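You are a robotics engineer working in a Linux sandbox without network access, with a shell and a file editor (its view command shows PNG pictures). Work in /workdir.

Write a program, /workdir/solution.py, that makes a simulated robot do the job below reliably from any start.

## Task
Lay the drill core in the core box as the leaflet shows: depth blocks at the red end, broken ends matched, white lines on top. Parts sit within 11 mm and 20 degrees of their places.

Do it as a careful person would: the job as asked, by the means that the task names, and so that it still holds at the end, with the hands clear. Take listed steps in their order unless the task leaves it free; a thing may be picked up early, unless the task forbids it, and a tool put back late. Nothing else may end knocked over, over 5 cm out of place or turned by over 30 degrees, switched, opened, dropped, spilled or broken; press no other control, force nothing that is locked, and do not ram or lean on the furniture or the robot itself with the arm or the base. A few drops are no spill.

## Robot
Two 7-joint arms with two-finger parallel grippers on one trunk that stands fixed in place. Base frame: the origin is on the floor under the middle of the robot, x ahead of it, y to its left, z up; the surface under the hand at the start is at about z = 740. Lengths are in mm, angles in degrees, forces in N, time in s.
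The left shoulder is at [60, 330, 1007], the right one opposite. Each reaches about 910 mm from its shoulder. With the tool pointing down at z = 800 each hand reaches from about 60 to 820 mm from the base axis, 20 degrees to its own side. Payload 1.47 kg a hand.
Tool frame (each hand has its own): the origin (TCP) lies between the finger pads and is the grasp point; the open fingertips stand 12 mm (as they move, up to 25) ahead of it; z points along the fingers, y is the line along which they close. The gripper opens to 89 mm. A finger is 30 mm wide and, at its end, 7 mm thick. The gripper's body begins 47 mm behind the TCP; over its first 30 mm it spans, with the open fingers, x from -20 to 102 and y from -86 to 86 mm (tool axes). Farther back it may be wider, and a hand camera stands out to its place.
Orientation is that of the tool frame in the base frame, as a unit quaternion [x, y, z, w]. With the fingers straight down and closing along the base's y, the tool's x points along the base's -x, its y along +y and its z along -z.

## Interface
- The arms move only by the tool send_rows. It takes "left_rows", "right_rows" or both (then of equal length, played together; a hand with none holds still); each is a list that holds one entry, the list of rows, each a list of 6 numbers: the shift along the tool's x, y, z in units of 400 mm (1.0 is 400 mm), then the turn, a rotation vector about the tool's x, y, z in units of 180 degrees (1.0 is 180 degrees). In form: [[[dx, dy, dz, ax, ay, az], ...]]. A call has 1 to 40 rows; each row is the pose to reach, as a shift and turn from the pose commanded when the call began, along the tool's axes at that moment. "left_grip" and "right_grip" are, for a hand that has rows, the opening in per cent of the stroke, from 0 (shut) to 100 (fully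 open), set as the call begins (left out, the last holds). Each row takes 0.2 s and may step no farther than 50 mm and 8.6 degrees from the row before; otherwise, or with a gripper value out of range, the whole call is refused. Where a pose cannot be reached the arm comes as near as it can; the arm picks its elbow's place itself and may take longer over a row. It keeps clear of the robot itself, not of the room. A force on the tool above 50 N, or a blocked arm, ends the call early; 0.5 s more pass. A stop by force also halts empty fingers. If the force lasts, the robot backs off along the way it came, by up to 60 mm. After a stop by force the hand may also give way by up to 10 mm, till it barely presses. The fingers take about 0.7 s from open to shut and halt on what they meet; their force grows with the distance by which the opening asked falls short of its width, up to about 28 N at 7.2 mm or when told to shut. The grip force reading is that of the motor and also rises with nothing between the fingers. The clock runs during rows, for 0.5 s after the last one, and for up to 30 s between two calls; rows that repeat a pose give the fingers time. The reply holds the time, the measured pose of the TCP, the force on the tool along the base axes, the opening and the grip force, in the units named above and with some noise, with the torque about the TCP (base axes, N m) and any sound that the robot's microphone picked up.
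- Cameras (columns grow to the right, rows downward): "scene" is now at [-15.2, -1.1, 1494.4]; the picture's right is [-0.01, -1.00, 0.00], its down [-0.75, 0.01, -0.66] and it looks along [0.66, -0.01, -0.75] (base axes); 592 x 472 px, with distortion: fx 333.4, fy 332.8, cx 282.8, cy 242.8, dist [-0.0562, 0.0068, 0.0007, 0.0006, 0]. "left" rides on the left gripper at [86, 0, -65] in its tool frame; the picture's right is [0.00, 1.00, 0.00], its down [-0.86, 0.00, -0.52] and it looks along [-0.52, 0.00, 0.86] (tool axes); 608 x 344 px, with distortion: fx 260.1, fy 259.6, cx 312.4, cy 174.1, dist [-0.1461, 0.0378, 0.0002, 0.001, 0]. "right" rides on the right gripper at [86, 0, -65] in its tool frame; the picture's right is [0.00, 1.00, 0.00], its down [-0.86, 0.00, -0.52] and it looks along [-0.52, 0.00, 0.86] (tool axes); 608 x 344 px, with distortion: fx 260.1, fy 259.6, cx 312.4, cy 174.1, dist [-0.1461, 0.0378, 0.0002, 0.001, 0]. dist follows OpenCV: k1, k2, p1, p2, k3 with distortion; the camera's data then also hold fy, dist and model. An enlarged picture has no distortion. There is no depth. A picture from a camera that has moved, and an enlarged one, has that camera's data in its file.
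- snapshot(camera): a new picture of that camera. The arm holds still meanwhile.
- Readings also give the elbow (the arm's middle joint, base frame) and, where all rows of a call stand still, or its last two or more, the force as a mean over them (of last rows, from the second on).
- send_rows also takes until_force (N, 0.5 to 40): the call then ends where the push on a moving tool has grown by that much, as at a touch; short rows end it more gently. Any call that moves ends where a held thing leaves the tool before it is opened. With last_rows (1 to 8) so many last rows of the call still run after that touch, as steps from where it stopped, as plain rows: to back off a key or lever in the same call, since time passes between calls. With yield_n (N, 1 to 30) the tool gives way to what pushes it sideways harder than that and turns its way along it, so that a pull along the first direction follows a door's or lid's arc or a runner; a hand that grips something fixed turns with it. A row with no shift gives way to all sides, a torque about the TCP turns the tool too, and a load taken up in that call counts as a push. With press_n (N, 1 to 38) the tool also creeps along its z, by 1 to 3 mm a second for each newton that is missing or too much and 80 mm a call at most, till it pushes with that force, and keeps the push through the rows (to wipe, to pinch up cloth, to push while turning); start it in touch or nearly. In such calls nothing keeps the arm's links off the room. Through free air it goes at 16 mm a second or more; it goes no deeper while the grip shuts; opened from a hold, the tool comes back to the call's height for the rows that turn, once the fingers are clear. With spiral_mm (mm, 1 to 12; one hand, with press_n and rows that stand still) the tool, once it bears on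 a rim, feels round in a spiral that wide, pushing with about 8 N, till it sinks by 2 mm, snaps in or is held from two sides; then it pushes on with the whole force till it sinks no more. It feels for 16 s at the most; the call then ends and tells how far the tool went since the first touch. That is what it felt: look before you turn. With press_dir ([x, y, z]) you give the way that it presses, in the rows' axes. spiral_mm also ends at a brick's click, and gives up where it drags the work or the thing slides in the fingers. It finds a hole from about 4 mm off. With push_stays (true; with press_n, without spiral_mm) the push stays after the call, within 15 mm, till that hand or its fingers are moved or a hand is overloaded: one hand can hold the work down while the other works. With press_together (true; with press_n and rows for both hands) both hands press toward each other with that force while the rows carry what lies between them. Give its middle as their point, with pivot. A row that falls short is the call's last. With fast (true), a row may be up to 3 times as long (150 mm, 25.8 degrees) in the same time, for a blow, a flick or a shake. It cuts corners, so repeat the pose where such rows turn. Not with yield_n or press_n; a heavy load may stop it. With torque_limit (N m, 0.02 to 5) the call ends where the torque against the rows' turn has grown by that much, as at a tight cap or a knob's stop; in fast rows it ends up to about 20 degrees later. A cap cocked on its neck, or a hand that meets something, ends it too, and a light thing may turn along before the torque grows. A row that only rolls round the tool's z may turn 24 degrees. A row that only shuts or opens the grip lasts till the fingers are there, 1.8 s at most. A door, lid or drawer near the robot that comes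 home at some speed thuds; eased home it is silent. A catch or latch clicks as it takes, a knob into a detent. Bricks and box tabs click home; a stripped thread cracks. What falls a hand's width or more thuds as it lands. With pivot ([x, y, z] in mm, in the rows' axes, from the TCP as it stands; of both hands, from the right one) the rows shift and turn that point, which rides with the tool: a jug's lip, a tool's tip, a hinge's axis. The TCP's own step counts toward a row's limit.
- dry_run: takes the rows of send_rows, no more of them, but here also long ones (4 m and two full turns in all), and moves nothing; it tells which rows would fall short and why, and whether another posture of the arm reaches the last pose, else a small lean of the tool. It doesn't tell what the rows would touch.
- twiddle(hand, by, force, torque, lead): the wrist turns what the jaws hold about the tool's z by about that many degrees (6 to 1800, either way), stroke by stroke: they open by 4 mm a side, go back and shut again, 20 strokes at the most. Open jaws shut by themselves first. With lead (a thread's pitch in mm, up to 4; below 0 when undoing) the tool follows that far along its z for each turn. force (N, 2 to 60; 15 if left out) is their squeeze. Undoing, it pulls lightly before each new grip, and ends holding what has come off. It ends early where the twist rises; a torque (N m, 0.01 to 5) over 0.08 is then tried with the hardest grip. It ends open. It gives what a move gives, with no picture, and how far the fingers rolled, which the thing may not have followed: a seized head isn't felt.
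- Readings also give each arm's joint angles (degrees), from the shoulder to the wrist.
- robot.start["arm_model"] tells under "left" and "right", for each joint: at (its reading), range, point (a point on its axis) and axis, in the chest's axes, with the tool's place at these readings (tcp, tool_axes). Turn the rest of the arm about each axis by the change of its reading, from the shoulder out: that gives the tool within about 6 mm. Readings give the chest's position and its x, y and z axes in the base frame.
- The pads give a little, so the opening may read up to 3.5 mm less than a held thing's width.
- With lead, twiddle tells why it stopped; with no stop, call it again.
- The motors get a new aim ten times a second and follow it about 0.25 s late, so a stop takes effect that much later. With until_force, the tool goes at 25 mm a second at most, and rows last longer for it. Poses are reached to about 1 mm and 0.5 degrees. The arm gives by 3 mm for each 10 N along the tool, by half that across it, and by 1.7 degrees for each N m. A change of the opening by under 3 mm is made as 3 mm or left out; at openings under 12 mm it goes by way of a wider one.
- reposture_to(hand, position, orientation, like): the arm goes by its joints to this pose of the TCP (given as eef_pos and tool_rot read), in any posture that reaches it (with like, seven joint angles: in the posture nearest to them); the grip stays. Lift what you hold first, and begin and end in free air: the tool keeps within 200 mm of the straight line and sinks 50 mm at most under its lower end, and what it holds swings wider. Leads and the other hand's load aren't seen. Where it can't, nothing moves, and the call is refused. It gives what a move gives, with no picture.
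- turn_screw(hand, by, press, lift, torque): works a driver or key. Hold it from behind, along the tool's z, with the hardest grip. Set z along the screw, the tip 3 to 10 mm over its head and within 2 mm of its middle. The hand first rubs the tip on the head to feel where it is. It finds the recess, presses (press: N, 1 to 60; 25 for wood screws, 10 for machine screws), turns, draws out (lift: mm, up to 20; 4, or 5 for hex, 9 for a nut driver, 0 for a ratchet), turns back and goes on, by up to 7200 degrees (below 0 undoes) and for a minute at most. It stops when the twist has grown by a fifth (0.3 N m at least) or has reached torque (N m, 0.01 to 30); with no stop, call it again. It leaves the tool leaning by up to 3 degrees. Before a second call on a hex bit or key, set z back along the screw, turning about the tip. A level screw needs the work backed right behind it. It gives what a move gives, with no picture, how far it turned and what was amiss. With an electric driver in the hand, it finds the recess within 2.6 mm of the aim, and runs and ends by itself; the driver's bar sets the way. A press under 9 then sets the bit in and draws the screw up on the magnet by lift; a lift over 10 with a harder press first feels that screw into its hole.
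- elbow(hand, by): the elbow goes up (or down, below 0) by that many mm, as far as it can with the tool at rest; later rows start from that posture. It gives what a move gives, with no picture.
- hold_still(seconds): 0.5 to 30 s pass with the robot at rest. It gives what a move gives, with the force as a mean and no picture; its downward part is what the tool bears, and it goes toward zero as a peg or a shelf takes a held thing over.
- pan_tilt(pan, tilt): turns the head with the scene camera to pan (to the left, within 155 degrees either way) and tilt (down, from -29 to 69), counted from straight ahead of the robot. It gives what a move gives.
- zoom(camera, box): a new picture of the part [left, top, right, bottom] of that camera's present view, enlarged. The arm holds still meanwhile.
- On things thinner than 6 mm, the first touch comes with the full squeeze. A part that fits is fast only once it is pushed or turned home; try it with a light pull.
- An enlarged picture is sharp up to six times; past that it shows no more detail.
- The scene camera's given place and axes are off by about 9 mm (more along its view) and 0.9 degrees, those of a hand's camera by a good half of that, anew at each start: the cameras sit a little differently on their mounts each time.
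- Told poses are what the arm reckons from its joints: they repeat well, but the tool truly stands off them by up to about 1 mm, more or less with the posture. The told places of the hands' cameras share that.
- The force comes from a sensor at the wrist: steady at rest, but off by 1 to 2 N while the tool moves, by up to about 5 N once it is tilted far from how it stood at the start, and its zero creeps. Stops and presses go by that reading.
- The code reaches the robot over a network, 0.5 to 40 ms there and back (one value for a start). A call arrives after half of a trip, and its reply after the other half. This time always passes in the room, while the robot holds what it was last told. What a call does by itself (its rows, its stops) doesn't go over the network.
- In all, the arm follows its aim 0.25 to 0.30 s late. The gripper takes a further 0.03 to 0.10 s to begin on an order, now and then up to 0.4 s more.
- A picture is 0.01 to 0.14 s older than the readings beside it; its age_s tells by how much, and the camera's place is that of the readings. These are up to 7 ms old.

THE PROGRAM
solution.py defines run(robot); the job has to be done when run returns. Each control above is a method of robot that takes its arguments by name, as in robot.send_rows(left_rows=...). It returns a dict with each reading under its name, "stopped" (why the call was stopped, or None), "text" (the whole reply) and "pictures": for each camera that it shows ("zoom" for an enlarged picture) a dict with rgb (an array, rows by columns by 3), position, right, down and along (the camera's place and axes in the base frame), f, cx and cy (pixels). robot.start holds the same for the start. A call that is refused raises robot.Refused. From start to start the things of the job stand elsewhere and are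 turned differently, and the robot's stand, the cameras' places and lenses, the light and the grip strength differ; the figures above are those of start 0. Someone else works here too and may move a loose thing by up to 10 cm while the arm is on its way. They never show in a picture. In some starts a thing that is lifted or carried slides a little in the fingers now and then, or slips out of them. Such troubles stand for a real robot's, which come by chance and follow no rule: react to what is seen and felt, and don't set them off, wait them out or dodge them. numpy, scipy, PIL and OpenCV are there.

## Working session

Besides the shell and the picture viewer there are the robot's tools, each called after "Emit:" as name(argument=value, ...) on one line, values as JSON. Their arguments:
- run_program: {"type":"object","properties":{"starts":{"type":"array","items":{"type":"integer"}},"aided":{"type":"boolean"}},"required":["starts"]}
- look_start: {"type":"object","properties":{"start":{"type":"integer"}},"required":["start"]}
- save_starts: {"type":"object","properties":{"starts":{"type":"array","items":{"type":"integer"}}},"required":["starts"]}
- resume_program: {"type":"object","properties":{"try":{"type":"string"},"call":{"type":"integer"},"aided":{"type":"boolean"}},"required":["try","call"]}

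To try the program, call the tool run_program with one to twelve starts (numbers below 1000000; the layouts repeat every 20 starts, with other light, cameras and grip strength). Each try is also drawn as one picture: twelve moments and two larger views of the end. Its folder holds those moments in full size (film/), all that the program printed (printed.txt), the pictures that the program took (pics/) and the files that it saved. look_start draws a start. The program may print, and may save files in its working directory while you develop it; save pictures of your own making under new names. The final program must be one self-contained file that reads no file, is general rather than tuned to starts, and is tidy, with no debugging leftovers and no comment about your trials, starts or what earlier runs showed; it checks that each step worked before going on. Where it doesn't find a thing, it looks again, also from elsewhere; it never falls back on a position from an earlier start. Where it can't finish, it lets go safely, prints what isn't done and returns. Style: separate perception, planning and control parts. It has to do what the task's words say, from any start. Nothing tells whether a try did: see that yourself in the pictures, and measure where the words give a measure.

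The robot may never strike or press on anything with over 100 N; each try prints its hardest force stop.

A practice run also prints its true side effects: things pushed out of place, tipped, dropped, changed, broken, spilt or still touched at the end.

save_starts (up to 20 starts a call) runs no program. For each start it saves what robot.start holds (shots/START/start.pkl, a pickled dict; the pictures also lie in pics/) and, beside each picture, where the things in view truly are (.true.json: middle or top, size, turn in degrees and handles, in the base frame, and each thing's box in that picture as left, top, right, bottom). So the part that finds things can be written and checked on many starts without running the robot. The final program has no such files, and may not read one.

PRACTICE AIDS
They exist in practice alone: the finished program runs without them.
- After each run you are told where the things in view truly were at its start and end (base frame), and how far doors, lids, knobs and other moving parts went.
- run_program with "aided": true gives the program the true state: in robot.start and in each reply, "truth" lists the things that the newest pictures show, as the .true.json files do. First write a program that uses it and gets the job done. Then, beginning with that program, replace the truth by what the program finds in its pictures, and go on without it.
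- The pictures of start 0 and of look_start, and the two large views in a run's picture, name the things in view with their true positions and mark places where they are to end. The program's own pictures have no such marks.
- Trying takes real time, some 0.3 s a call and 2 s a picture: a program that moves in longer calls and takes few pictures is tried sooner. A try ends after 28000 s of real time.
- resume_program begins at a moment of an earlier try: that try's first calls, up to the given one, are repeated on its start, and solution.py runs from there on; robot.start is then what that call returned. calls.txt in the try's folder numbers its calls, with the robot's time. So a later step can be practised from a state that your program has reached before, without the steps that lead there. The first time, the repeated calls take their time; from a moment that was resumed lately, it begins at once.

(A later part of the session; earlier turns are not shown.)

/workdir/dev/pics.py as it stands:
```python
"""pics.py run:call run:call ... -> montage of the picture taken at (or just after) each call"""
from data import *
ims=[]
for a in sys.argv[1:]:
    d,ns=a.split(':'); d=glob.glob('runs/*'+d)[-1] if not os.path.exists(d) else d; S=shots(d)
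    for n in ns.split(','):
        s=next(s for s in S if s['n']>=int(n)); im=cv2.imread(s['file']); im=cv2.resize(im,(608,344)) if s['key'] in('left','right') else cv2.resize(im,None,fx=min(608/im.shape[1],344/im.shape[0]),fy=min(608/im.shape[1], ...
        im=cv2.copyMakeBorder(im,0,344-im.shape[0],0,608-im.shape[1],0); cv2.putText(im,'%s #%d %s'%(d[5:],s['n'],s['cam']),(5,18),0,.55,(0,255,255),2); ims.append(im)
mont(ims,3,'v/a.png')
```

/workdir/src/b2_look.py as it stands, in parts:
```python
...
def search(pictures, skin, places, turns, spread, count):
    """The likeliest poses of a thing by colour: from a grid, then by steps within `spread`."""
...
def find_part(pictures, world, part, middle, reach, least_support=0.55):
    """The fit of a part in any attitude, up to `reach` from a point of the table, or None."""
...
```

Emit:
run_program(starts=[21,23,25,27,32,33,35,36,38,39], aided=true)

```text
start 21: the program ran to its end; ended at 776 s after 400 calls; force stops 0; side effects: none; picture: runs/014_start21/film.png
truly, at the start (base frame, mm): core box middle [665.0, 2.0, 765.0], turned -89.0 degrees; yellow depth block middle [720.0, 279.0, 763.0], turned -84.0 degrees; core piece middle [522.0, -415.0, 764.0], turned -102.0 degrees; core piece middle [474.0, 440.0, 764.0], turned 82.0 degrees; core piece middle [616.0, -307.0, 764.0], turned -102.0 degrees; core piece middle [526.0, 314.0, 764.0], turned -98.0 degrees; blue depth block middle [795.0, -312.0, 763.0], turned -87.0 degrees; core piece middle [480.0, -271.0, 764.0], turned 78.0 degrees; core piece middle [456.0, 321.0, 764.0], turned -98.0 degrees; core piece middle [591.0, -427.0, 764.0], turned -102.0 degrees; core piece middle [594.0, 295.0, 764.0], turned 82.0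 degrees; white depth block middle [787.0, 331.0, 763.0], turned -63.0 degrees; core piece middle [612.0, 418.0, 764.0], turned -98.0 degrees; core piece middle [547.0, -292.0, 764.0], turned -102.0 degrees; core piece middle [543.0, 430.0, 764.0], turned 82.0 degrees; core piece middle [455.0, -392.0, 764.0], turned -102.0 degrees
truly, at the end (base frame, mm): core box middle [665.0, 2.0, 765.0], turned -89.0 degrees; yellow depth block middle [725.0, 155.0, 775.0], turned -89.0 degrees; core piece middle [726.0, 107.0, 770.0], turned -88.0 degrees; core piece middle [726.0, 36.0, 770.0], turned -89.0 degrees; core piece middle [728.0, -48.0, 770.0], turned -89.0 degrees; core piece middle [729.0, -115.0, 770.0], turned -89.0 degrees; blue depth block middle [663.0, 155.0, 775.0], turned -89.0 degrees; core piece middle [664.0, 96.0, 770.0], turned -89.0 degrees; core piece middle [666.0, 33.0, 770.0], turned -89.0 degrees; core piece middle [666.0, -45.0, 770.0], turned -89.0 degrees; core piece middle [668.0, -124.0, 770.0], turned -89.0 degrees; white depth block middle [601.0, 153.0, 775.0], turned -89.0 degrees; core piece middle [602.0, 104.0, 770.0], turned -89.0 degrees; core piece middle [603.0, 30.0, 770.0], turned -89.0 degrees; core piece middle [605.0, -37.0, 770.0], turned -89.0 degrees; core piece middle [606.0, -111.0, 770.0], turned -89.0 degrees
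The core is laid.

start 23: the program ran to its end; ended at 1618 s after 583 calls; force stops 0; side effects: none; picture: runs/014_start23/film.png
truly, at the start (base frame, mm): core box middle [617.0, -10.0, 765.0], turned -90.0 degrees; yellow depth block middle [704.0, 298.0, 763.0], turned -65.0 degrees; core piece middle [504.0, -408.0, 764.0], turned -99.0 degrees; core piece middle [407.0, 390.0, 764.0], turned 103.0 degrees; core piece middle [592.0, -295.0, 764.0], turned -99.0 degrees; core piece middle [500.0, 292.0, 764.0], turned -77.0 degrees; blue depth block middle [716.0, -286.0, 763.0], turned -71.0 degrees; core piece middle [455.0, -266.0, 764.0], turned 81.0 degrees; core piece middle [433.0, 274.0, 764.0], turned -77.0 degrees; core piece middle [574.0, -415.0, 764.0], turned -99.0 degrees; core piece middle [571.0, 298.0, 764.0], turned 103.0 degrees; white depth block middle [738.0, 362.0, 763.0], turned -84.0 degrees; core piece middle [544.0, 420.0, 764.0], turned -77.0 degrees; core piece middle [523.0, -284.0, 764.0], turned -99.0 degrees; core piece middle [475.0, 406.0, 764.0], turned 103.0 degrees; core piece middle [436.0, -389.0, 764.0], turned -99.0 degrees
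truly, at the end (base frame, mm): core box middle [617.0, -10.0, 765.0], turned -90.0 degrees; yellow depth block middle [680.0, 143.0, 775.0], turned -90.0 degrees; core piece middle [680.0, 93.0, 770.0], turned -90.0 degrees; core piece middle [679.0, 22.0, 770.0], turned -90.0 degrees; core piece middle [679.0, -64.0, 770.0], turned -89.0 degrees; core piece middle [679.0, -130.0, 770.0], turned -89.0 degrees; blue depth block middle [402.0, 0.0, 763.0], turned 45.0 degrees; core piece middle [617.0, 84.0, 770.0], turned -90.0 degrees; core piece middle [616.0, 20.0, 770.0], turned -90.0 degrees; core piece middle [617.0, -59.0, 770.0], turned -90.0 degrees; core piece middle [618.0, -136.0, 770.0], turned -89.0 degrees; white depth block middle [556.0, 141.0, 775.0], turned -90.0 degrees; core piece middle [556.0, 92.0, 770.0], turned -90.0 degrees; core piece middle [556.0, 16.0, 770.0], turned -90.0 degrees; core piece middle [556.0, -49.0, 770.0], turned -90.0 degrees; core piece middle [556.0, -123.0, 770.0], turned -90.0 degrees
Not in place: blue block

start 25: the program ran to its end; ended at 5229 s after 3171 calls; force stops 0; side effects: none; picture: runs/014_start25/film.png
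truly, at the start (base frame, mm): core box middle [583.0, 0.0, 765.0], turned -72.0 degrees; yellow depth block middle [774.0, 274.0, 763.0], turned -62.0 degrees; core piece middle [564.0, -429.0, 764.0], turned -71.0 degrees; core piece middle [426.0, 415.0, 764.0], turned 93.0 degrees; core piece middle [590.0, -289.0, 764.0], turned -71.0 degrees; core piece middle [501.0, 302.0, 764.0], turned -87.0 degrees; blue depth block middle [723.0, -287.0, 763.0], turned -61.0 degrees; core piece middle [455.0, -327.0, 764.0], turned 109.0 degrees; core piece middle [431.0, 296.0, 764.0], turned -87.0 degrees; core piece middle [630.0, -404.0, 764.0], turned -71.0 degrees; core piece middle [571.0, 297.0, 764.0], turned 93.0 degrees; white depth block middle [684.0, 365.0, 763.0], turned -115.0 degrees; core piece middle [565.0, 421.0, 764.0], turned -87.0 degrees; core piece middle [524.0, -311.0, 764.0], turned -71.0 degrees; core piece middle [495.0, 419.0, 764.0], turned 93.0 degrees; core piece middle [496.0, -445.0, 764.0], turned -71.0 degrees
truly, at the end (base frame, mm): core box middle [583.0, 0.0, 765.0], turned -72.0 degrees; yellow depth block middle [595.0, 163.0, 775.0], turned -72.0 degrees; core piece middle [610.0, 117.0, 770.0], turned -71.0 degrees; core piece middle [632.0, 51.0, 770.0], turned -71.0 degrees; core piece middle [526.0, -21.0, 770.0], turned -73.0 degrees; core piece middle [667.0, -59.0, 770.0], turned -72.0 degrees; blue depth block middle [536.0, 145.0, 775.0], turned -71.0 degrees; core piece middle [554.0, 89.0, 770.0], turned -72.0 degrees; core piece middle [573.0, 29.0, 770.0], turned -72.0 degrees; core piece middle [598.0, -47.0, 770.0], turned -72.0 degrees; core piece middle [622.0, -120.0, 770.0], turned -71.0 degrees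; white depth block middle [477.0, 124.0, 775.0], turned -72.0 degrees; core piece middle [494.0, 77.0, 770.0], turned -72.0 degrees; core piece middle [366.0, -2.0, 758.0], turned -72.0 degrees; core piece middle [400.0, -159.0, 758.0], turned -72.0 degrees; core piece middle [331.0, 164.0, 758.0], turned -71.0 degrees
Not in place: red-cream piece, cream-brown piece, grey-cream piece, cream-green piece, green-black piece

start 27: the program ran to its end; ended at 817 s after 399 calls; force stops 0; side effects: none; picture: runs/014_start27/film.png
truly, at the start (base frame, mm): core box middle [630.0, 25.0, 765.0], turned -100.0 degrees; yellow depth block middle [744.0, 272.0, 763.0], turned -86.0 degrees; core piece middle [583.0, -440.0, 764.0], turned -102.0 degrees; core piece middle [505.0, 441.0, 764.0], turned 84.0 degrees; core piece middle [678.0, -334.0, 764.0], turned -102.0 degrees; core piece middle [562.0, 318.0, 764.0], turned -96.0 degrees; blue depth block middle [763.0, -320.0, 763.0], turned -75.0 degrees; core piece middle [543.0, -296.0, 764.0], turned 78.0 degrees; core piece middle [492.0, 323.0, 764.0], turned -96.0 degrees; core piece middle [652.0, -453.0, 764.0], turned -102.0 degrees; core piece middle [630.0, 301.0, 764.0], turned 84.0 degrees; white depth block middle [773.0, 349.0, 763.0], turned -87.0 degrees; core piece middle [644.0, 425.0, 764.0], turned -96.0 degrees; core piece middle [610.0, -318.0, 764.0], turned -102.0 degrees; core piece middle [575.0, 434.0, 764.0], turned 84.0 degrees; core piece middle [516.0, -417.0, 764.0], turned -102.0 degrees
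truly, at the end (base frame, mm): core box middle [630.0, 25.0, 765.0], turned -100.0 degrees; yellow depth block middle [717.0, 164.0, 775.0], turned -100.0 degrees; core piece middle [710.0, 115.0, 770.0], turned -100.0 degrees; core piece middle [697.0, 46.0, 770.0], turned -100.0 degrees; core piece middle [682.0, -38.0, 770.0], turned -100.0 degrees; core piece middle [672.0, -104.0, 770.0], turned -100.0 degrees; blue depth block middle [656.0, 175.0, 775.0], turned -100.0 degrees; core piece middle [646.0, 116.0, 770.0], turned -100.0 degrees; core piece middle [636.0, 51.0, 770.0], turned -99.0 degrees; core piece middle [621.0, -26.0, 770.0], turned -100.0 degrees; core piece middle [608.0, -100.0, 770.0], turned -100.0 degrees; white depth block middle [596.0, 186.0, 775.0], turned -100.0 degrees; core piece middle [587.0, 138.0, 770.0], turned -100.0 degrees; core piece middle [574.0, 65.0, 770.0], turned -99.0 degrees; core piece middle [564.0, -2.0, 770.0], turned -100.0 degrees; core piece middle [550.0, -75.0, 770.0], turned -100.0 degrees
The core is laid.

start 32: the program ran to its end; ended at 1147 s after 558 calls; force stops 0; side effects: none; picture: runs/014_start32/film.png
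truly, at the start (base frame, mm): core box middle [614.0, 11.0, 765.0], turned -85.0 degrees; yellow depth block middle [821.0, 244.0, 763.0], turned -67.0 degrees; core piece middle [588.0, -415.0, 764.0], turned -90.0 degrees; core piece middle [472.0, 403.0, 764.0], turned 102.0 degrees; core piece middle [660.0, -291.0, 764.0], turned -90.0 degrees; core piece middle [565.0, 305.0, 764.0], turned -78.0 degrees; blue depth block middle [750.0, -296.0, 763.0], turned -72.0 degrees; core piece middle [520.0, -282.0, 764.0], turned 90.0 degrees; core piece middle [498.0, 287.0, 764.0], turned -78.0 degrees; core piece middle [658.0, -413.0, 764.0], turned -90.0 degrees; core piece middle [636.0, 311.0, 764.0], turned 102.0 degrees; white depth block middle [718.0, 281.0, 763.0], turned -107.0 degrees; core piece middle [609.0, 432.0, 764.0], turned -78.0 degrees; core piece middle [590.0, -290.0, 764.0], turned -90.0 degrees; core piece middle [540.0, 419.0, 764.0], turned 102.0 degrees; core piece middle [519.0, -406.0, 764.0], turned -90.0 degrees
truly, at the end (base frame, mm): core box middle [614.0, 11.0, 765.0], turned -85.0 degrees; yellow depth block middle [661.0, 168.0, 775.0], turned -84.0 degrees; core piece middle [666.0, 118.0, 770.0], turned -83.0 degrees; core piece middle [672.0, 48.0, 770.0], turned -84.0 degrees; core piece middle [681.0, -36.0, 770.0], turned -84.0 degrees; core piece middle [687.0, -102.0, 770.0], turned -84.0 degrees; blue depth block middle [599.0, 163.0, 775.0], turned -85.0 degrees; core piece middle [605.0, 103.0, 770.0], turned -85.0 degrees; core piece middle [611.0, 41.0, 770.0], turned -85.0 degrees; core piece middle [619.0, -39.0, 770.0], turned -84.0 degrees; core piece middle [626.0, -114.0, 770.0], turned -85.0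 degrees; white depth block middle [538.0, 157.0, 775.0], turned -84.0 degrees; core piece middle [543.0, 107.0, 770.0], turned -84.0 degrees; core piece middle [550.0, 33.0, 770.0], turned -84.0 degrees; core piece middle [556.0, -34.0, 770.0], turned -85.0 degrees; core piece middle [563.0, -107.0, 770.0], turned -84.0 degrees
The core is laid.

start 33: the program ran to its end; ended at 836 s after 426 calls; force stops 0; side effects: none; picture: runs/014_start33/film.png
truly, at the start (base frame, mm): core box middle [634.0, -10.0, 765.0], turned -93.0 degrees; yellow depth block middle [794.0, 282.0, 763.0], turned -56.0 degrees; core piece middle [483.0, -426.0, 764.0], turned -115.0 degrees; core piece middle [453.0, 399.0, 764.0], turned 102.0 degrees; core piece middle [599.0, -342.0, 764.0], turned -115.0 degrees; core piece middle [545.0, 300.0, 764.0], turned -78.0 degrees; blue depth block middle [698.0, -341.0, 763.0], turned -72.0 degrees; core piece middle [475.0, -277.0, 764.0], turned 65.0 degrees; core piece middle [477.0, 282.0, 764.0], turned -78.0 degrees; core piece middle [548.0, -453.0, 764.0], turned -115.0 degrees; core piece middle [616.0, 305.0, 764.0], turned 102.0 degrees; white depth block middle [758.0, 358.0, 763.0], turned -109.0 degrees; core piece middle [590.0, 427.0, 764.0], turned -78.0 degrees; core piece middle [536.0, -313.0, 764.0], turned -115.0 degrees; core piece middle [521.0, 414.0, 764.0], turned 102.0 degrees; core piece middle [423.0, -390.0, 764.0], turned -115.0 degrees
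truly, at the end (base frame, mm): core box middle [634.0, -10.0, 765.0], turned -93.0 degrees; yellow depth block middle [705.0, 137.0, 775.0], turned -93.0 degrees; core piece middle [702.0, 89.0, 770.0], turned -93.0 degrees; core piece middle [698.0, 19.0, 770.0], turned -93.0 degrees; core piece middle [694.0, -66.0, 770.0], turned -94.0 degrees; core piece middle [690.0, -131.0, 770.0], turned -93.0 degrees; blue depth block middle [643.0, 143.0, 775.0], turned -93.0 degrees; core piece middle [639.0, 84.0, 770.0], turned -93.0 degrees; core piece middle [636.0, 21.0, 770.0], turned -93.0 degrees; core piece middle [631.0, -59.0, 770.0], turned -94.0 degrees; core piece middle [628.0, -135.0, 770.0], turned -94.0 degrees; white depth block middle [581.0, 145.0, 775.0], turned -93.0 degrees; core piece middle [579.0, 95.0, 770.0], turned -94.0 degrees; core piece middle [575.0, 21.0, 770.0], turned -94.0 degrees; core piece middle [571.0, -46.0, 770.0], turned -94.0 degrees; core piece middle [567.0, -119.0, 770.0], turned -94.0 degrees
The core is laid.

start 35: the program ran to its end; ended at 1367 s after 617 calls; force stops 0; side effects: none; picture: runs/014_start35/film.png
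truly, at the start (base frame, mm): core box middle [612.0, -1.0, 765.0], turned -88.0 degrees; yellow depth block middle [742.0, 236.0, 763.0], turned -91.0 degrees; core piece middle [496.0, -415.0, 764.0], turned -119.0 degrees; core piece middle [479.0, 382.0, 764.0], turned 113.0 degrees; core piece middle [617.0, -341.0, 764.0], turned -119.0 degrees; core piece middle [588.0, 301.0, 764.0], turned -67.0 degrees; blue depth block middle [762.0, -269.0, 763.0], turned -122.0 degrees; core piece middle [499.0, -266.0, 764.0], turned 61.0 degrees; core piece middle [524.0, 271.0, 764.0], turned -67.0 degrees; core piece middle [558.0, -447.0, 764.0], turned -119.0 degrees; core piece middle [656.0, 319.0, 764.0], turned 113.0 degrees; white depth block middle [793.0, 352.0, 763.0], turned -90.0 degrees; core piece middle [608.0, 434.0, 764.0], turned -67.0 degrees; core piece middle [557.0, -306.0, 764.0], turned -119.0 degrees; core piece middle [543.0, 409.0, 764.0], turned 113.0 degrees; core piece middle [439.0, -374.0, 764.0], turned -119.0 degrees
truly, at the end (base frame, mm): core box middle [612.0, -1.0, 765.0], turned -88.0 degrees; yellow depth block middle [668.0, 153.0, 775.0], turned -88.0 degrees; core piece middle [551.0, -213.0, 766.0], turned -1.0 degrees; core piece middle [672.0, 35.0, 770.0], turned -88.0 degrees; core piece middle [676.0, -50.0, 770.0], turned -87.0 degrees; core piece middle [678.0, -117.0, 770.0], turned -88.0 degrees; blue depth block middle [606.0, 152.0, 775.0], turned -88.0 degrees; core piece middle [609.0, 94.0, 770.0], turned -88.0 degrees; core piece middle [611.0, 30.0, 770.0], turned -88.0 degrees; core piece middle [614.0, -50.0, 770.0], turned -88.0 degrees; core piece middle [617.0, -127.0, 770.0], turned -89.0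 degrees; white depth block middle [544.0, 150.0, 775.0], turned -88.0 degrees; core piece middle [549.0, 100.0, 770.0], turned -88.0 degrees; core piece middle [550.0, 24.0, 770.0], turned -88.0 degrees; core piece middle [552.0, -43.0, 770.0], turned -87.0 degrees; core piece middle [554.0, -115.0, 770.0], turned -88.0 degrees
Not in place: brown-tan piece

start 36: the program ran to its end; ended at 1071 s after 541 calls; force stops 0; side effects: none; picture: runs/014_start36/film.png
truly, at the start (base frame, mm): core box middle [620.0, 0.0, 765.0], turned -90.0 degrees; yellow depth block middle [701.0, 222.0, 763.0], turned -79.0 degrees; core piece middle [522.0, -386.0, 764.0], turned -91.0 degrees; core piece middle [479.0, 389.0, 764.0], turned 94.0 degrees; core piece middle [593.0, -262.0, 764.0], turned -91.0 degrees; core piece middle [557.0, 278.0, 764.0], turned -86.0 degrees; blue depth block middle [659.0, -354.0, 763.0], turned -88.0 degrees; core piece middle [453.0, -252.0, 764.0], turned 89.0 degrees; core piece middle [487.0, 270.0, 764.0], turned -86.0 degrees; core piece middle [592.0, -384.0, 764.0], turned -91.0 degrees; core piece middle [627.0, 274.0, 764.0], turned 94.0 degrees; white depth block middle [814.0, 279.0, 763.0], turned -51.0 degrees; core piece middle [618.0, 398.0, 764.0], turned -86.0 degrees; core piece middle [523.0, -261.0, 764.0], turned -91.0 degrees; core piece middle [548.0, 395.0, 764.0], turned 94.0 degrees; core piece middle [452.0, -377.0, 764.0], turned -91.0 degrees
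truly, at the end (base frame, mm): core box middle [620.0, 0.0, 765.0], turned -90.0 degrees; yellow depth block middle [683.0, 153.0, 775.0], turned -90.0 degrees; core piece middle [682.0, 103.0, 770.0], turned -90.0 degrees; core piece middle [683.0, 31.0, 770.0], turned -89.0 degrees; core piece middle [682.0, -55.0, 770.0], turned -90.0 degrees; core piece middle [682.0, -120.0, 770.0], turned -90.0 degrees; blue depth block middle [620.0, 152.0, 775.0], turned -90.0 degrees; core piece middle [620.0, 94.0, 770.0], turned -90.0 degrees; core piece middle [620.0, 31.0, 770.0], turned -90.0 degrees; core piece middle [621.0, -49.0, 770.0], turned -91.0 degrees; core piece middle [620.0, -126.0, 770.0], turned -90.0 degrees; white depth block middle [559.0, 152.0, 775.0], turned -90.0 degrees; core piece middle [559.0, 103.0, 770.0], turned -90.0 degrees; core piece middle [557.0, 29.0, 770.0], turned -90.0 degrees; core piece middle [559.0, -39.0, 770.0], turned -88.0 degrees; core piece middle [559.0, -113.0, 770.0], turned -89.0 degrees
The core is laid.

start 38: the program ran to its end; ended at 843 s after 436 calls; force stops 0; side effects: none; picture: runs/014_start38/film.png
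truly, at the start (base frame, mm): core box middle [665.0, 16.0, 765.0], turned -92.0 degrees; yellow depth block middle [750.0, 241.0, 763.0], turned -85.0 degrees; core piece middle [578.0, -399.0, 764.0], turned -82.0 degrees; core piece middle [538.0, 427.0, 764.0], turned 83.0 degrees; core piece middle [630.0, -267.0, 764.0], turned -82.0 degrees; core piece middle [594.0, 303.0, 764.0], turned -97.0 degrees; blue depth block middle [721.0, -269.0, 763.0], turned -65.0 degrees; core piece middle [490.0, -278.0, 764.0], turned 98.0 degrees; core piece middle [524.0, 308.0, 764.0], turned -97.0 degrees; core piece middle [647.0, -387.0, 764.0], turned -82.0 degrees; core piece middle [662.0, 286.0, 764.0], turned 83.0 degrees; white depth block middle [768.0, 315.0, 763.0], turned -114.0 degrees; core piece middle [677.0, 410.0, 764.0], turned -97.0 degrees; core piece middle [561.0, -275.0, 764.0], turned -82.0 degrees; core piece middle [607.0, 419.0, 764.0], turned 83.0 degrees; core piece middle [507.0, -401.0, 764.0], turned -82.0 degrees
truly, at the end (base frame, mm): core box middle [665.0, 16.0, 765.0], turned -92.0 degrees; yellow depth block middle [733.0, 165.0, 775.0], turned -92.0 degrees; core piece middle [731.0, 116.0, 770.0], turned -92.0 degrees; core piece middle [728.0, 46.0, 770.0], turned -92.0 degrees; core piece middle [725.0, -39.0, 770.0], turned -92.0 degrees; core piece middle [723.0, -105.0, 770.0], turned -92.0 degrees; blue depth block middle [671.0, 166.0, 775.0], turned -92.0 degrees; core piece middle [669.0, 107.0, 770.0], turned -93.0 degrees; core piece middle [667.0, 45.0, 770.0], turned -93.0 degrees; core piece middle [663.0, -34.0, 770.0], turned -93.0 degrees; core piece middle [660.0, -110.0, 770.0], turned -92.0 degrees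; white depth block middle [609.0, 171.0, 775.0], turned -92.0 degrees; core piece middle [608.0, 122.0, 770.0], turned -92.0 degrees; core piece middle [604.0, 47.0, 770.0], turned -92.0 degrees; core piece middle [602.0, -20.0, 770.0], turned -92.0 degrees; core piece middle [599.0, -94.0, 770.0], turned -92.0 degrees
The core is laid.

start 39: the program ran to its end; ended at 2096 s after 1124 calls; force stops 0; side effects: none; picture: runs/014_start39/film.png
truly, at the start (base frame, mm): core box middle [620.0, 0.0, 765.0], turned -90.0 degrees; yellow depth block middle [691.0, 226.0, 763.0], turned -69.0 degrees; core piece middle [519.0, -413.0, 764.0], turned -103.0 degrees; core piece middle [451.0, 413.0, 764.0], turned 78.0 degrees; core piece middle [616.0, -309.0, 764.0], turned -103.0 degrees; core piece middle [496.0, 285.0, 764.0], turned -102.0 degrees; blue depth block middle [801.0, -282.0, 763.0], turned -64.0 degrees; core piece middle [482.0, -268.0, 764.0], turned 77.0 degrees; core piece middle [426.0, 296.0, 764.0], turned -102.0 degrees; core piece middle [588.0, -427.0, 764.0], turned -103.0 degrees; core piece middle [562.0, 262.0, 764.0], turned 78.0 degrees; white depth block middle [765.0, 390.0, 763.0], turned -83.0 degrees; core piece middle [588.0, 383.0, 764.0], turned -102.0 degrees; core piece middle [548.0, -292.0, 764.0], turned -103.0 degrees; core piece middle [520.0, 399.0, 764.0], turned 78.0 degrees; core piece middle [453.0, -389.0, 764.0], turned -103.0 degrees
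truly, at the end (base frame, mm): core box middle [620.0, 0.0, 765.0], turned -90.0 degrees; yellow depth block middle [682.0, 152.0, 775.0], turned -90.0 degrees; core piece middle [683.0, 103.0, 770.0], turned -90.0 degrees; core piece middle [682.0, 33.0, 770.0], turned -90.0 degrees; core piece middle [682.0, -52.0, 770.0], turned -90.0 degrees; core piece middle [683.0, -119.0, 770.0], turned -90.0 degrees; blue depth block middle [620.0, 153.0, 775.0], turned -90.0 degrees; core piece middle [620.0, 94.0, 770.0], turned -90.0 degrees; core piece middle [620.0, 31.0, 770.0], turned -90.0 degrees; core piece middle [620.0, -49.0, 770.0], turned -90.0 degrees; core piece middle [620.0, -125.0, 770.0], turned -90.0 degrees; white depth block middle [558.0, 152.0, 775.0], turned -90.0 degrees; core piece middle [559.0, 103.0, 770.0], turned -90.0 degrees; core piece middle [559.0, 29.0, 770.0], turned -90.0 degrees; core piece middle [559.0, -39.0, 770.0], turned -91.0 degrees; core piece middle [559.0, -112.0, 770.0], turned -90.0 degrees
The core is laid.
```

```bash
cd /workdir && cat > dev/story.py <<'EOF'
import sys,re,glob
d=glob.glob('runs/*'+sys.argv[1])[-1]; name=sys.argv[2]; lim=int(sys.argv[3]) if len(sys.argv)>3 else 30; start=int(sys.argv[4]) if len(sys.argv)>4 else 0
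k=0; n=0; on=False; prev=''
for l in open(d+'/out.txt'):
    m=re.search(r'\[(\d+)',l); n=int(m.group(1)) if m else n
    if 'plan_pick' in l: on=name in l
    if n<start or l.startswith('END'): continue
    if (name in l and not re.search(r'\] pick |find_part.*None',l)) or (on and re.search('-> False|track_held|set_aside|REFUSED|reach',l)):
        print(re.sub(r' \(\d\.\ds\)','',l.strip()).replace(name,'*')[:150]); k+=1
        if k>=lim: break
EOF
python dev/story.py 014_start23 "blue block" 26 100; echo; python dev/story.py 014_start35 "brown-tan piece" 22 40
```

```text
[202] plan_pick * -> T(29 right [90.2 10.  -0. ] w36/58 a0 final)
[204] track_lying * -> None
[204 t431] locate * [ 714.4 -285.5  764.1] right
[214] find_part * -> F(<[971.3 328.2 789.5] y-52 t79> 0.61 63)
[215] find_part * -> F(<[ 752.7 -331.4  757.6] y-71 t0> 0.96 78)
[222] find_part * -> F(<[ 746.2 -327.5  763.3] y-70 t1> 0.90 139)
[222] track_lying * -> <[ 746.2 -327.4  763.2] y-70 t0>
[222] plan_pick * -> T(40 right [90.2 10.  -0. ] w36/58 a0 final)
[224] track_lying * -> <[ 746.2 -326.   763. ] y-70 t0>
[229] INJECT drop of * at [671.9 -72.9 862.3] (9/18)
[231 t481] set_aside
[232 t482] locate * [645.5  29.7 841. ] right
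[238] find_part * -> F(<[622.7 -62.3 779. ] y-90 t124> 0.91 156)
[238] track_lying * -> <[622.7 -62.3 779. ] y-90 t124>
[238] plan_pick * -> T(1 left [-44.8   0.   -0. ] w24/46 a0 <[400.   0. 758.] y45 t90>)
[244] track_lying * -> <[621.  -63.9 780.5] y-91 t121>
[249] INJECT drop of * at [586.3 -53.6 865.6] (3/26)
[251 t528] set_aside
[252 t529] locate * [567.6 -42.5 842.8] left
[258] find_part * -> F(<[610.5 -55.3 777. ] y-95 t153> 0.67 132)
[258] track_lying * -> <[610.5 -55.2 777. ] y-95 t153>
[258] plan_pick * -> T(62 left [-44.8  60.   -0. ] w24/46 a0 <[400.   0. 758.] y45 t90>)
[263] track_lying * -> <[611.5 -55.2 778.2] y-95 t158>
[269] track_held None
[275] track_lying * -> <[398.3   0.8 769.4] y46 t90>
[275] plan_pick * -> T(50 left [-44.8  60.   -0. ] w24/46 a0 <[400.   0. 763.] y45 t0>)

[174] plan_pick * -> T(32 right [92.1 28.   0. ] w35/57 a0 final)
[177] track_lying * -> <[ 496.9 -412.7  763.5] y-119 t0>
[182] INJECT drop of * at [ 562.8 -214.   858. ] (7/20)
[184 t434] set_aside
[185 t435] locate * [ 593.6 -122.8  835.5] right
[236] right hand out of reach, approached as far as the arm can: row 10 (row 10: the arm would meet the other arm; short by 5.0 mm and 3.0 degrees)
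[524 t1146] locate *
[531] find_part * -> F(<[ 507.7 -106.4  773.9] y-87 t76> 0.58 112)
[571 t1258] locate *
[577] find_part * -> F(<[495.4 -93.6 790.2] y101 t77> 0.56 139)
Not in place: *
```

```bash
cd /workdir && python dev/story.py 014_start25 "red-cream piece" 24 40; echo; grep -E "INJECT|Stopped|Traceback" runs/014_start{25,39}/out.txt | cut -c1-120; for s in 25 39 32 36; do echo $s $(grep -o "plan_pick [a-z-]*" runs/014_start$s/out.txt | sort | uniq -c | awk '$1>2{print $1,$3}'); done
```

```text
[98] plan_pick * -> T(3 right [108.   0.   0.] w35/57 a0 final)
[101] track_lying * -> <[ 589.2 -286.2  763.7] y-71 t0>
[106] INJECT drop of * at [654.4 -49.4 856.3] (8/11)
[108 t231] set_aside
[109 t232] locate * [656.9 -33.4 837.5] right
[113] find_part * -> F(<[662.  -45.7 769.8] y-71 t23> 0.84 249)
[113] track_lying * -> <[662.  -45.7 769.8] y-71 t23>
[113] plan_pick * -> T(20 right [ 63.   0. -23.] w35/57 a0 <[365.    0.  757.4] y-117 t0>)
[117] track_lying * -> <[662.2 -45.5 770.1] y-71 t23>
[123] track_held [ 0.  -0.1  0.7] [ 0.  0. -0.]
[128] track_lying * -> <[365.2  -0.4 757.5] y-116 t0>
[128] plan_pick * -> T(8 left [-72.   0.  -0.] w35/57 a0 final)
[133] track_lying * -> <[364.5  -0.8 757.5] y-117 t0>
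[138] INJECT drop of * at [381.   -2.6 846.8] (1/12)
[140 t289] set_aside
[141 t290] locate * [478.7 -11.8 829.9] left
[145] find_part * -> F(<[381.3  -2.9 758.1] y-114 t0> 0.90 234)
[145] track_lying * -> <[381.2  -2.9 757.8] y-114 t0>
[145] plan_pick * -> T(10 left [108.   0.   0.] w35/57 a0 final)
[147] track_lying * -> <[382.   -2.8 757.4] y-114 t0>
[152] INJECT drop of * at [490.  -14.  851.2] (4/12)
[154 t316] set_aside
[155 t318] locate * [580.5 -23.9 834.3] left
[161] find_part * -> F(<[522.3 -19.6 770.5] y-72 t91> 0.85 234)

runs/014_start25/out.txt:[74] INJECT drop of tan-red piece at [506.7 272.4 855. ] (9/25)
runs/014_start25/out.txt:[106] INJECT drop of red-cream piece at [654.4 -49.4 856.3] (8/11)
runs/014_start25/out.txt:[138] INJECT drop of red-cream piece at [381.   -2.6 846.8] (1/12)
runs/014_start25/out.txt:[152] INJECT drop of red-cream piece at [490.  -14.  851.2] (4/12)
runs/014_start25/out.txt:[243] INJECT drop of cream-brown piece at [667.6 -67.  860.5] (2/3)
runs/014_start39/out.txt:[42] INJECT drop of yellow block at [681.7 144.8 866.1] (4/6)
runs/014_start39/out.txt:[73] INJECT drop of yellow block at [524.5  62.  858.1] (5/13)
runs/014_start39/out.txt:[165] INJECT drop of cream-brown piece at [659.6 -81.6 860.1] (13/17)
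runs/014_start39/out.txt:[270] INJECT drop of blue block at [ 732.2 -235.1  856.6] (3/18)
runs/014_start39/out.txt:[299] INJECT drop of blue block at [395.4  -4.8 843.1] (6/16)
25 32 cream-brown 42 cream-green 42 green-black 42 grey-cream 16 red-cream
39 6 blue 18 cream-brown 15 green-red 3 red-cream 17 tan-green 5 yellow
32 3 blue 3 brown-tan 30 yellow
36 19 brown-tan 7 cream-green 3 tan-green 3 yellow
```

```bash
cd /workdir && python dev/story.py 014_start25 "red-cream piece" 12 160; echo; python dev/story.py 014_start23 "blue block" 16 275; echo;  python dev/story.py 014_start32 "yellow block" 22 36; python dev/pics.py 014_start35:186,189,531 014_start25:161,165 014_start23:238,258,275,281
```

```text
[161] find_part * -> F(<[522.3 -19.6 770.5] y-72 t91> 0.85 234)
[161] track_lying * -> <[522.2 -19.6 770.1] y-72 t90>
[161] plan_pick * -> T(153 left [-27.   0. -30.] w35/57 a-17 <[365.    0.  757.4] y153 t30>)
[164] track_lying * -> <[522.7 -19.2 769.5] y-72 t90>
-> False
[167] plan_pick * -> T(155 left [-72.   0.  30.] w35/57 a17 <[365.    0.  757.4] y-72 t30>)
[171] track_lying * -> <[521.9 -19.6 769.9] y-72 t90>
-> False
[174] plan_pick * -> T(164 left [-72.  10.  30.] w35/57 a17 <[365.    0.  757.4] y-72 t30>)
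[176] track_lying * -> <[521.5 -19.1 769.8] y-72 t90>
-> False
[179] plan_pick * -> T(175 right [ 63.  10. -30.] w35/57 a-17 <[365.    0.  757.4] y-117 t30>)

[275] track_lying * -> <[398.3   0.8 769.4] y46 t90>
[275] plan_pick * -> T(50 left [-44.8  60.   -0. ] w24/46 a0 <[400.   0. 763.] y45 t0>)
[279] track_lying * -> <[399.4  -0.1 770.3] y-135 t90>
[279] plan_pick * -> T(50 right [45.2 60.  -0. ] w24/46 a0 <[400.   0. 763.] y135 t0>)
[282] track_lying * -> <[398.9   1.6 768.4] y-134 t99>
[282] plan_pick * -> T(1 left [-44.8   0.   -0. ] w24/46 a0 <[400.   0. 758.] y-135 t90>) (15.1s)
[287] track_lying * -> <[398.9   0.4 770.4] y-134 t90>
[287] plan_pick * -> T(50 right [45.2 60.  -0. ] w24/46 a0 <[400.   0. 763.] y135 t0>)
[290] track_lying * -> <[398.5   2.1 768.6] y-134 t99>
[290] plan_pick * -> T(1 left [-44.8   0.   -0. ] w24/46 a0 <[400.   0. 758.] y-135 t90>) (15.2s)
[295] track_lying * -> <[399.    0.4 770.7] y-134 t90>
[295] plan_pick * -> T(50 right [45.2 60.  -0. ] w24/46 a0 <[400.   0. 763.] y135 t0>)
[298] track_lying * -> <[398.6   1.9 768.6] y-134 t99>
[298] plan_pick * -> T(1 left [-44.8   0.   -0. ] w24/46 a0 <[400.   0. 758.] y-135 t90>) (15.7s)
[303] track_lying * -> <[398.8   0.4 770.6] y-134 t90>
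[303] plan_pick * -> T(50 right [45.2 60.  -0. ] w24/46 a0 <[400.   0. 763.] y135 t0>)

[37] find_part * -> F(<[820.9 241.7 763.3] y-68 t0> 0.88 156)
[37] plan_pick * -> T(54 left [-39.5  50.   -0. ] w36/58 a0 <[400.   0. 763.] y-39 t0>)
[39] track_lying * -> <[821.1 243.3 763.1] y-67 t0>
[44] INJECT drop of * at [662.8 159.  856.3] (6/18)
[46 t111] set_aside
[47 t112] locate * [583.5 105.7 830.7] left
[53] find_part * -> F(<[666.  165.9 779.3] y93 t61> 0.87 70)
[53] track_lying * -> <[666.  165.9 779.3] y93 t60>
[53] plan_pick * -> T(140 left [-39.5  60.   -0. ] w24/46 a-17 <[400.   0. 763.] y51 t0>)
[57] track_lying * -> <[664.9 166.3 779. ] y-87 t58>
[57] plan_pick * -> T(140 left [-39.5  60.   -0. ] w24/46 a-17 <[400.   0. 763.] y-129 t0>)
[61] track_lying * -> <[664.9 166.2 778.8] y-87 t59>
-> False
[64] plan_pick * -> T(145 left [-39.5  60.   -0. ] w24/46 a-17 <[400.   0. 763.] y-129 t0>)
[68] track_lying * -> <[662.  165.4 778.8] y-81 t62>
-> False
[71] plan_pick * -> T(153 left [-39.5  60.   -0. ] w24/46 a-17 <[400.   0. 763.] y-129 t0>)
[75] track_lying * -> <[661.7 165.3 778.1] y-83 t64>
-> False
[78] plan_pick * -> T(158 left [-39.5  60.   -0. ] w24/46 a-17 <[400.   0. 763.] y-129 t0>)
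[80] track_lying * -> <[660.9 166.  777.7] y-85 t65>
-> False
```

View /workdir/v/a.png

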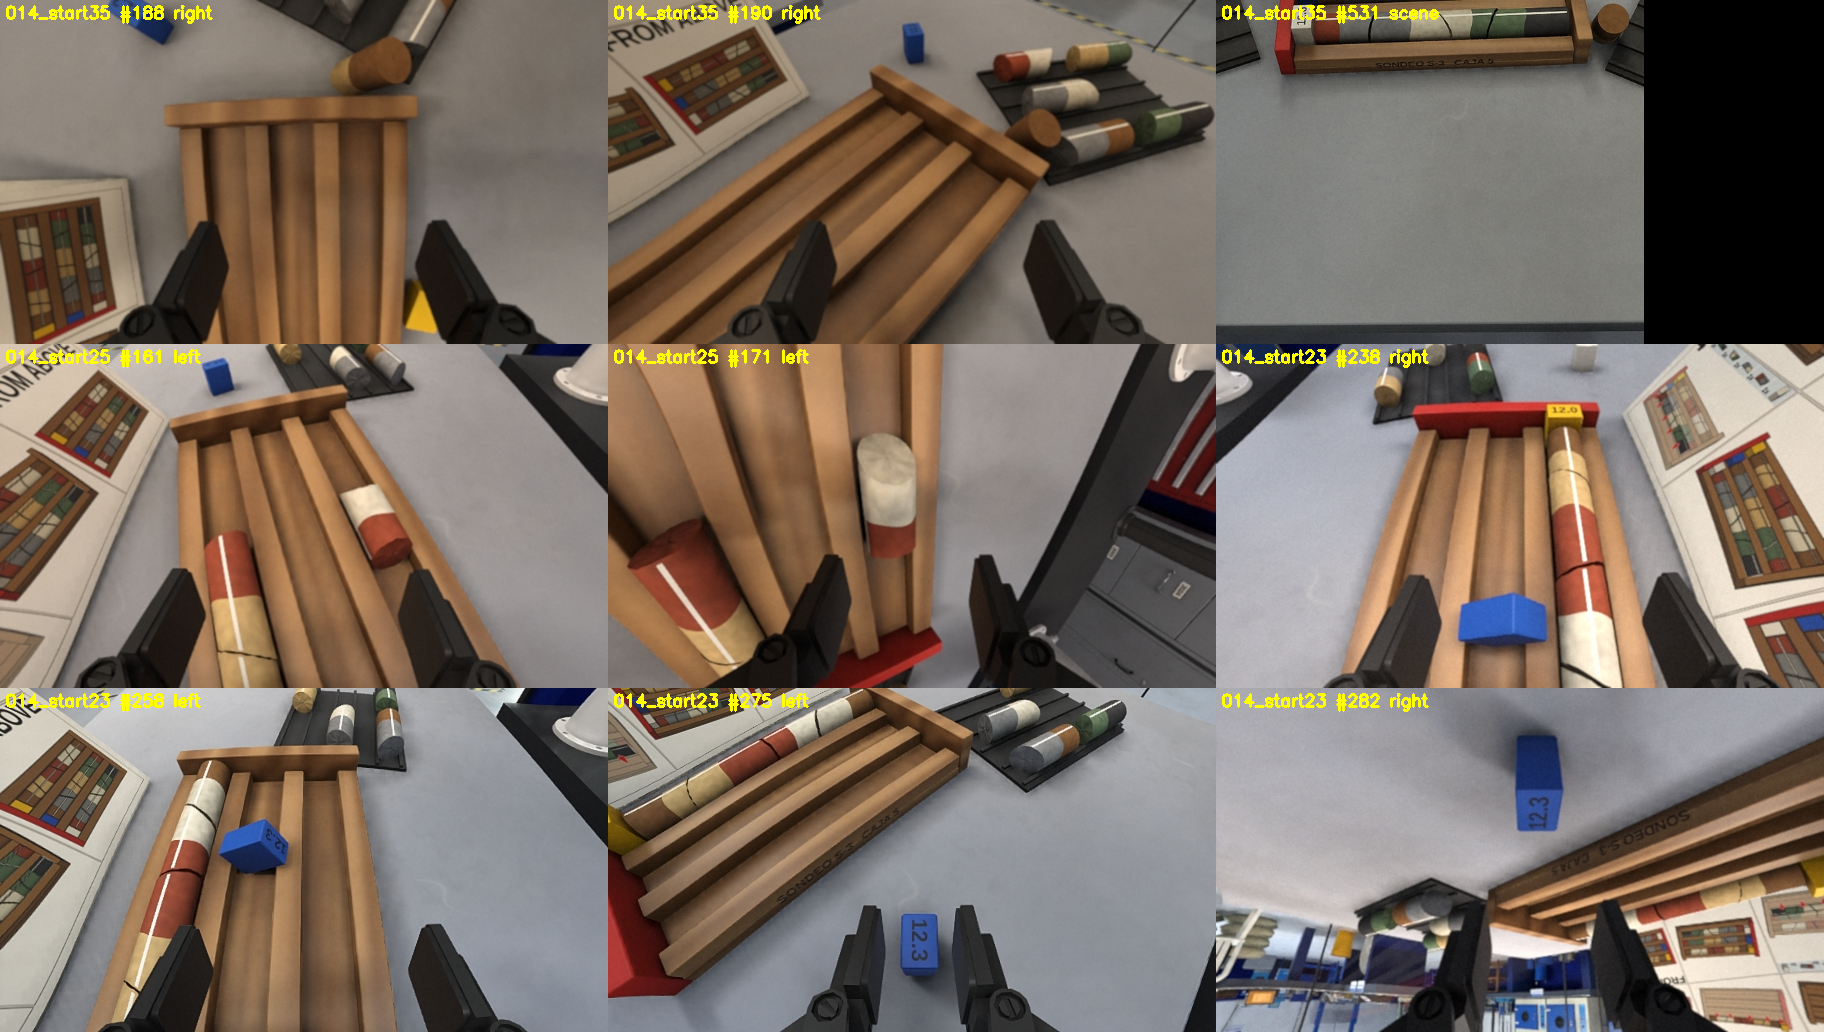

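```bash
cd /workdir && python dev/story.py 014_start36 "brown-tan piece" 20 60 | cut -c1-120; echo; python dev/story.py 014_start39 "cream-brown piece" 20 160 | cut -c1-120; echo; python dev/story.py 014_start39 "tan-green piece" 9 160 | cut -c1-120
```

```text
[83] plan_pick * -> T(36 right [89.7 28.   0. ] w35/57 a0 final)
[86] track_lying * -> <[ 522.5 -382.8  763.4] y-91 t0>
[91 t191] set_aside
[92 t192] locate * [ 542.7 -321.3  831.8] right
[97] find_part * -> F(<[ 522.2 -375.6  763.6] y-91 t23> 0.90 234)
[97] track_lying * -> <[ 522.1 -375.6  763.5] y-91 t30>
[97] plan_pick * -> T(31 right [ 44.7   0.  -30. ] w35/57 a0 <[400.    0.  757.4] y45 t0>)
[99] track_lying * -> <[ 522.3 -375.7  763.4] y-91 t30>
[104] INJECT drop of * at [ 499.1 -314.4  852.4] (4/26)
[106 t216] set_aside
[107 t217] locate * [ 475.3 -263.1  825.7] right
[111] find_part * -> F(<[ 489.4 -316.2  763.5] y-89 t98> 0.92 160)
[111] track_lying * -> <[ 489.4 -316.2  763.5] y-89 t98>
[111] plan_pick * -> T(262 right [ 44.7   0.  -30. ] w35/57 a-17 <[400.    0.  757.4] y45 t60>)
[113] track_lying * -> <[ 489.8 -316.4  764.5] y-89 t99>
-> False
[116] plan_pick * -> T(173 right [ 44.7  10.  -30. ] w35/57 a-17 <[400.    0.  757.4] y45 t60>)
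[118] track_lying * -> <[ 489.8 -316.2  764.8] y-89 t99>
-> False
[121] plan_pick * -> T(198 right [ 44.7  10.  -30. ] w35/57 a-17 <[400.    0.  757.4] y45 t60>)

[160] track_lying * -> <[493.7 279.4 763.6] y-102 t0>
[165] INJECT drop of * at [659.6 -81.6 860.1] (13/17)
[167 t345] set_aside
[168 t346] locate * [ 681.7 -124.1  837.7] right
[172] find_part * -> F(<[617.3 -89.9 770.2] y-90 t105> 0.90 219)
[172] track_lying * -> <[617.3 -89.9 770.3] y-90 t105>
[172] plan_pick * -> T(136 left [-45.   0.  30.] w35/57 a-17 <[400.    0.  757.4] y135 t60>)
[177] track_lying * -> <[616.3 -90.2 770.7] y-90 t106>
-> False
[180] plan_pick * -> T(137 right [ 45.   0. -30.] w35/57 a17 <[400.    0.  757.4] y45 t60>)
[183] track_lying * -> <[617.3 -90.  769.8] y-90 t105>
-> False
[186] plan_pick * -> T(137 right [45.  0. 30.] w35/57 a-17 <[400.    0.  757.4] y-135 t60>)
[189] track_lying * -> <[617.  -89.2 770.5] y-90 t106>
-> False
[192] plan_pick * -> T(137 left [-45.   0. -30.] w35/57 a17 <[400.    0.  757.4] y-45 t60>)
[197] track_lying * -> <[616.4 -90.2 770.3] y-90 t106>
-> False
[200] plan_pick * -> T(147 left [-45.  10.  30.] w35/57 a-17 <[400.    0.  757.4] y135 t60>)
[203] track_lying * -> <[616.  -89.8 770.8] y-90 t106>

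[375] plan_pick * -> T(5 right [89.9  0.   0. ] w35/57 a0 final)
[378] track_lying * -> <[ 587.9 -424.8  763.4] y-103 t0>
[384] track_held [-0.  -0.5  0.8] [ 0. -0. -0.]
-> False
[389] track_held [0.3 0.6 0. ] [-0. -0. -0.]
-> False
[394] track_held [-0.  -0.2 -0.1] [ 0. -0.  0.]
-> False
[397 t861] set_aside
```

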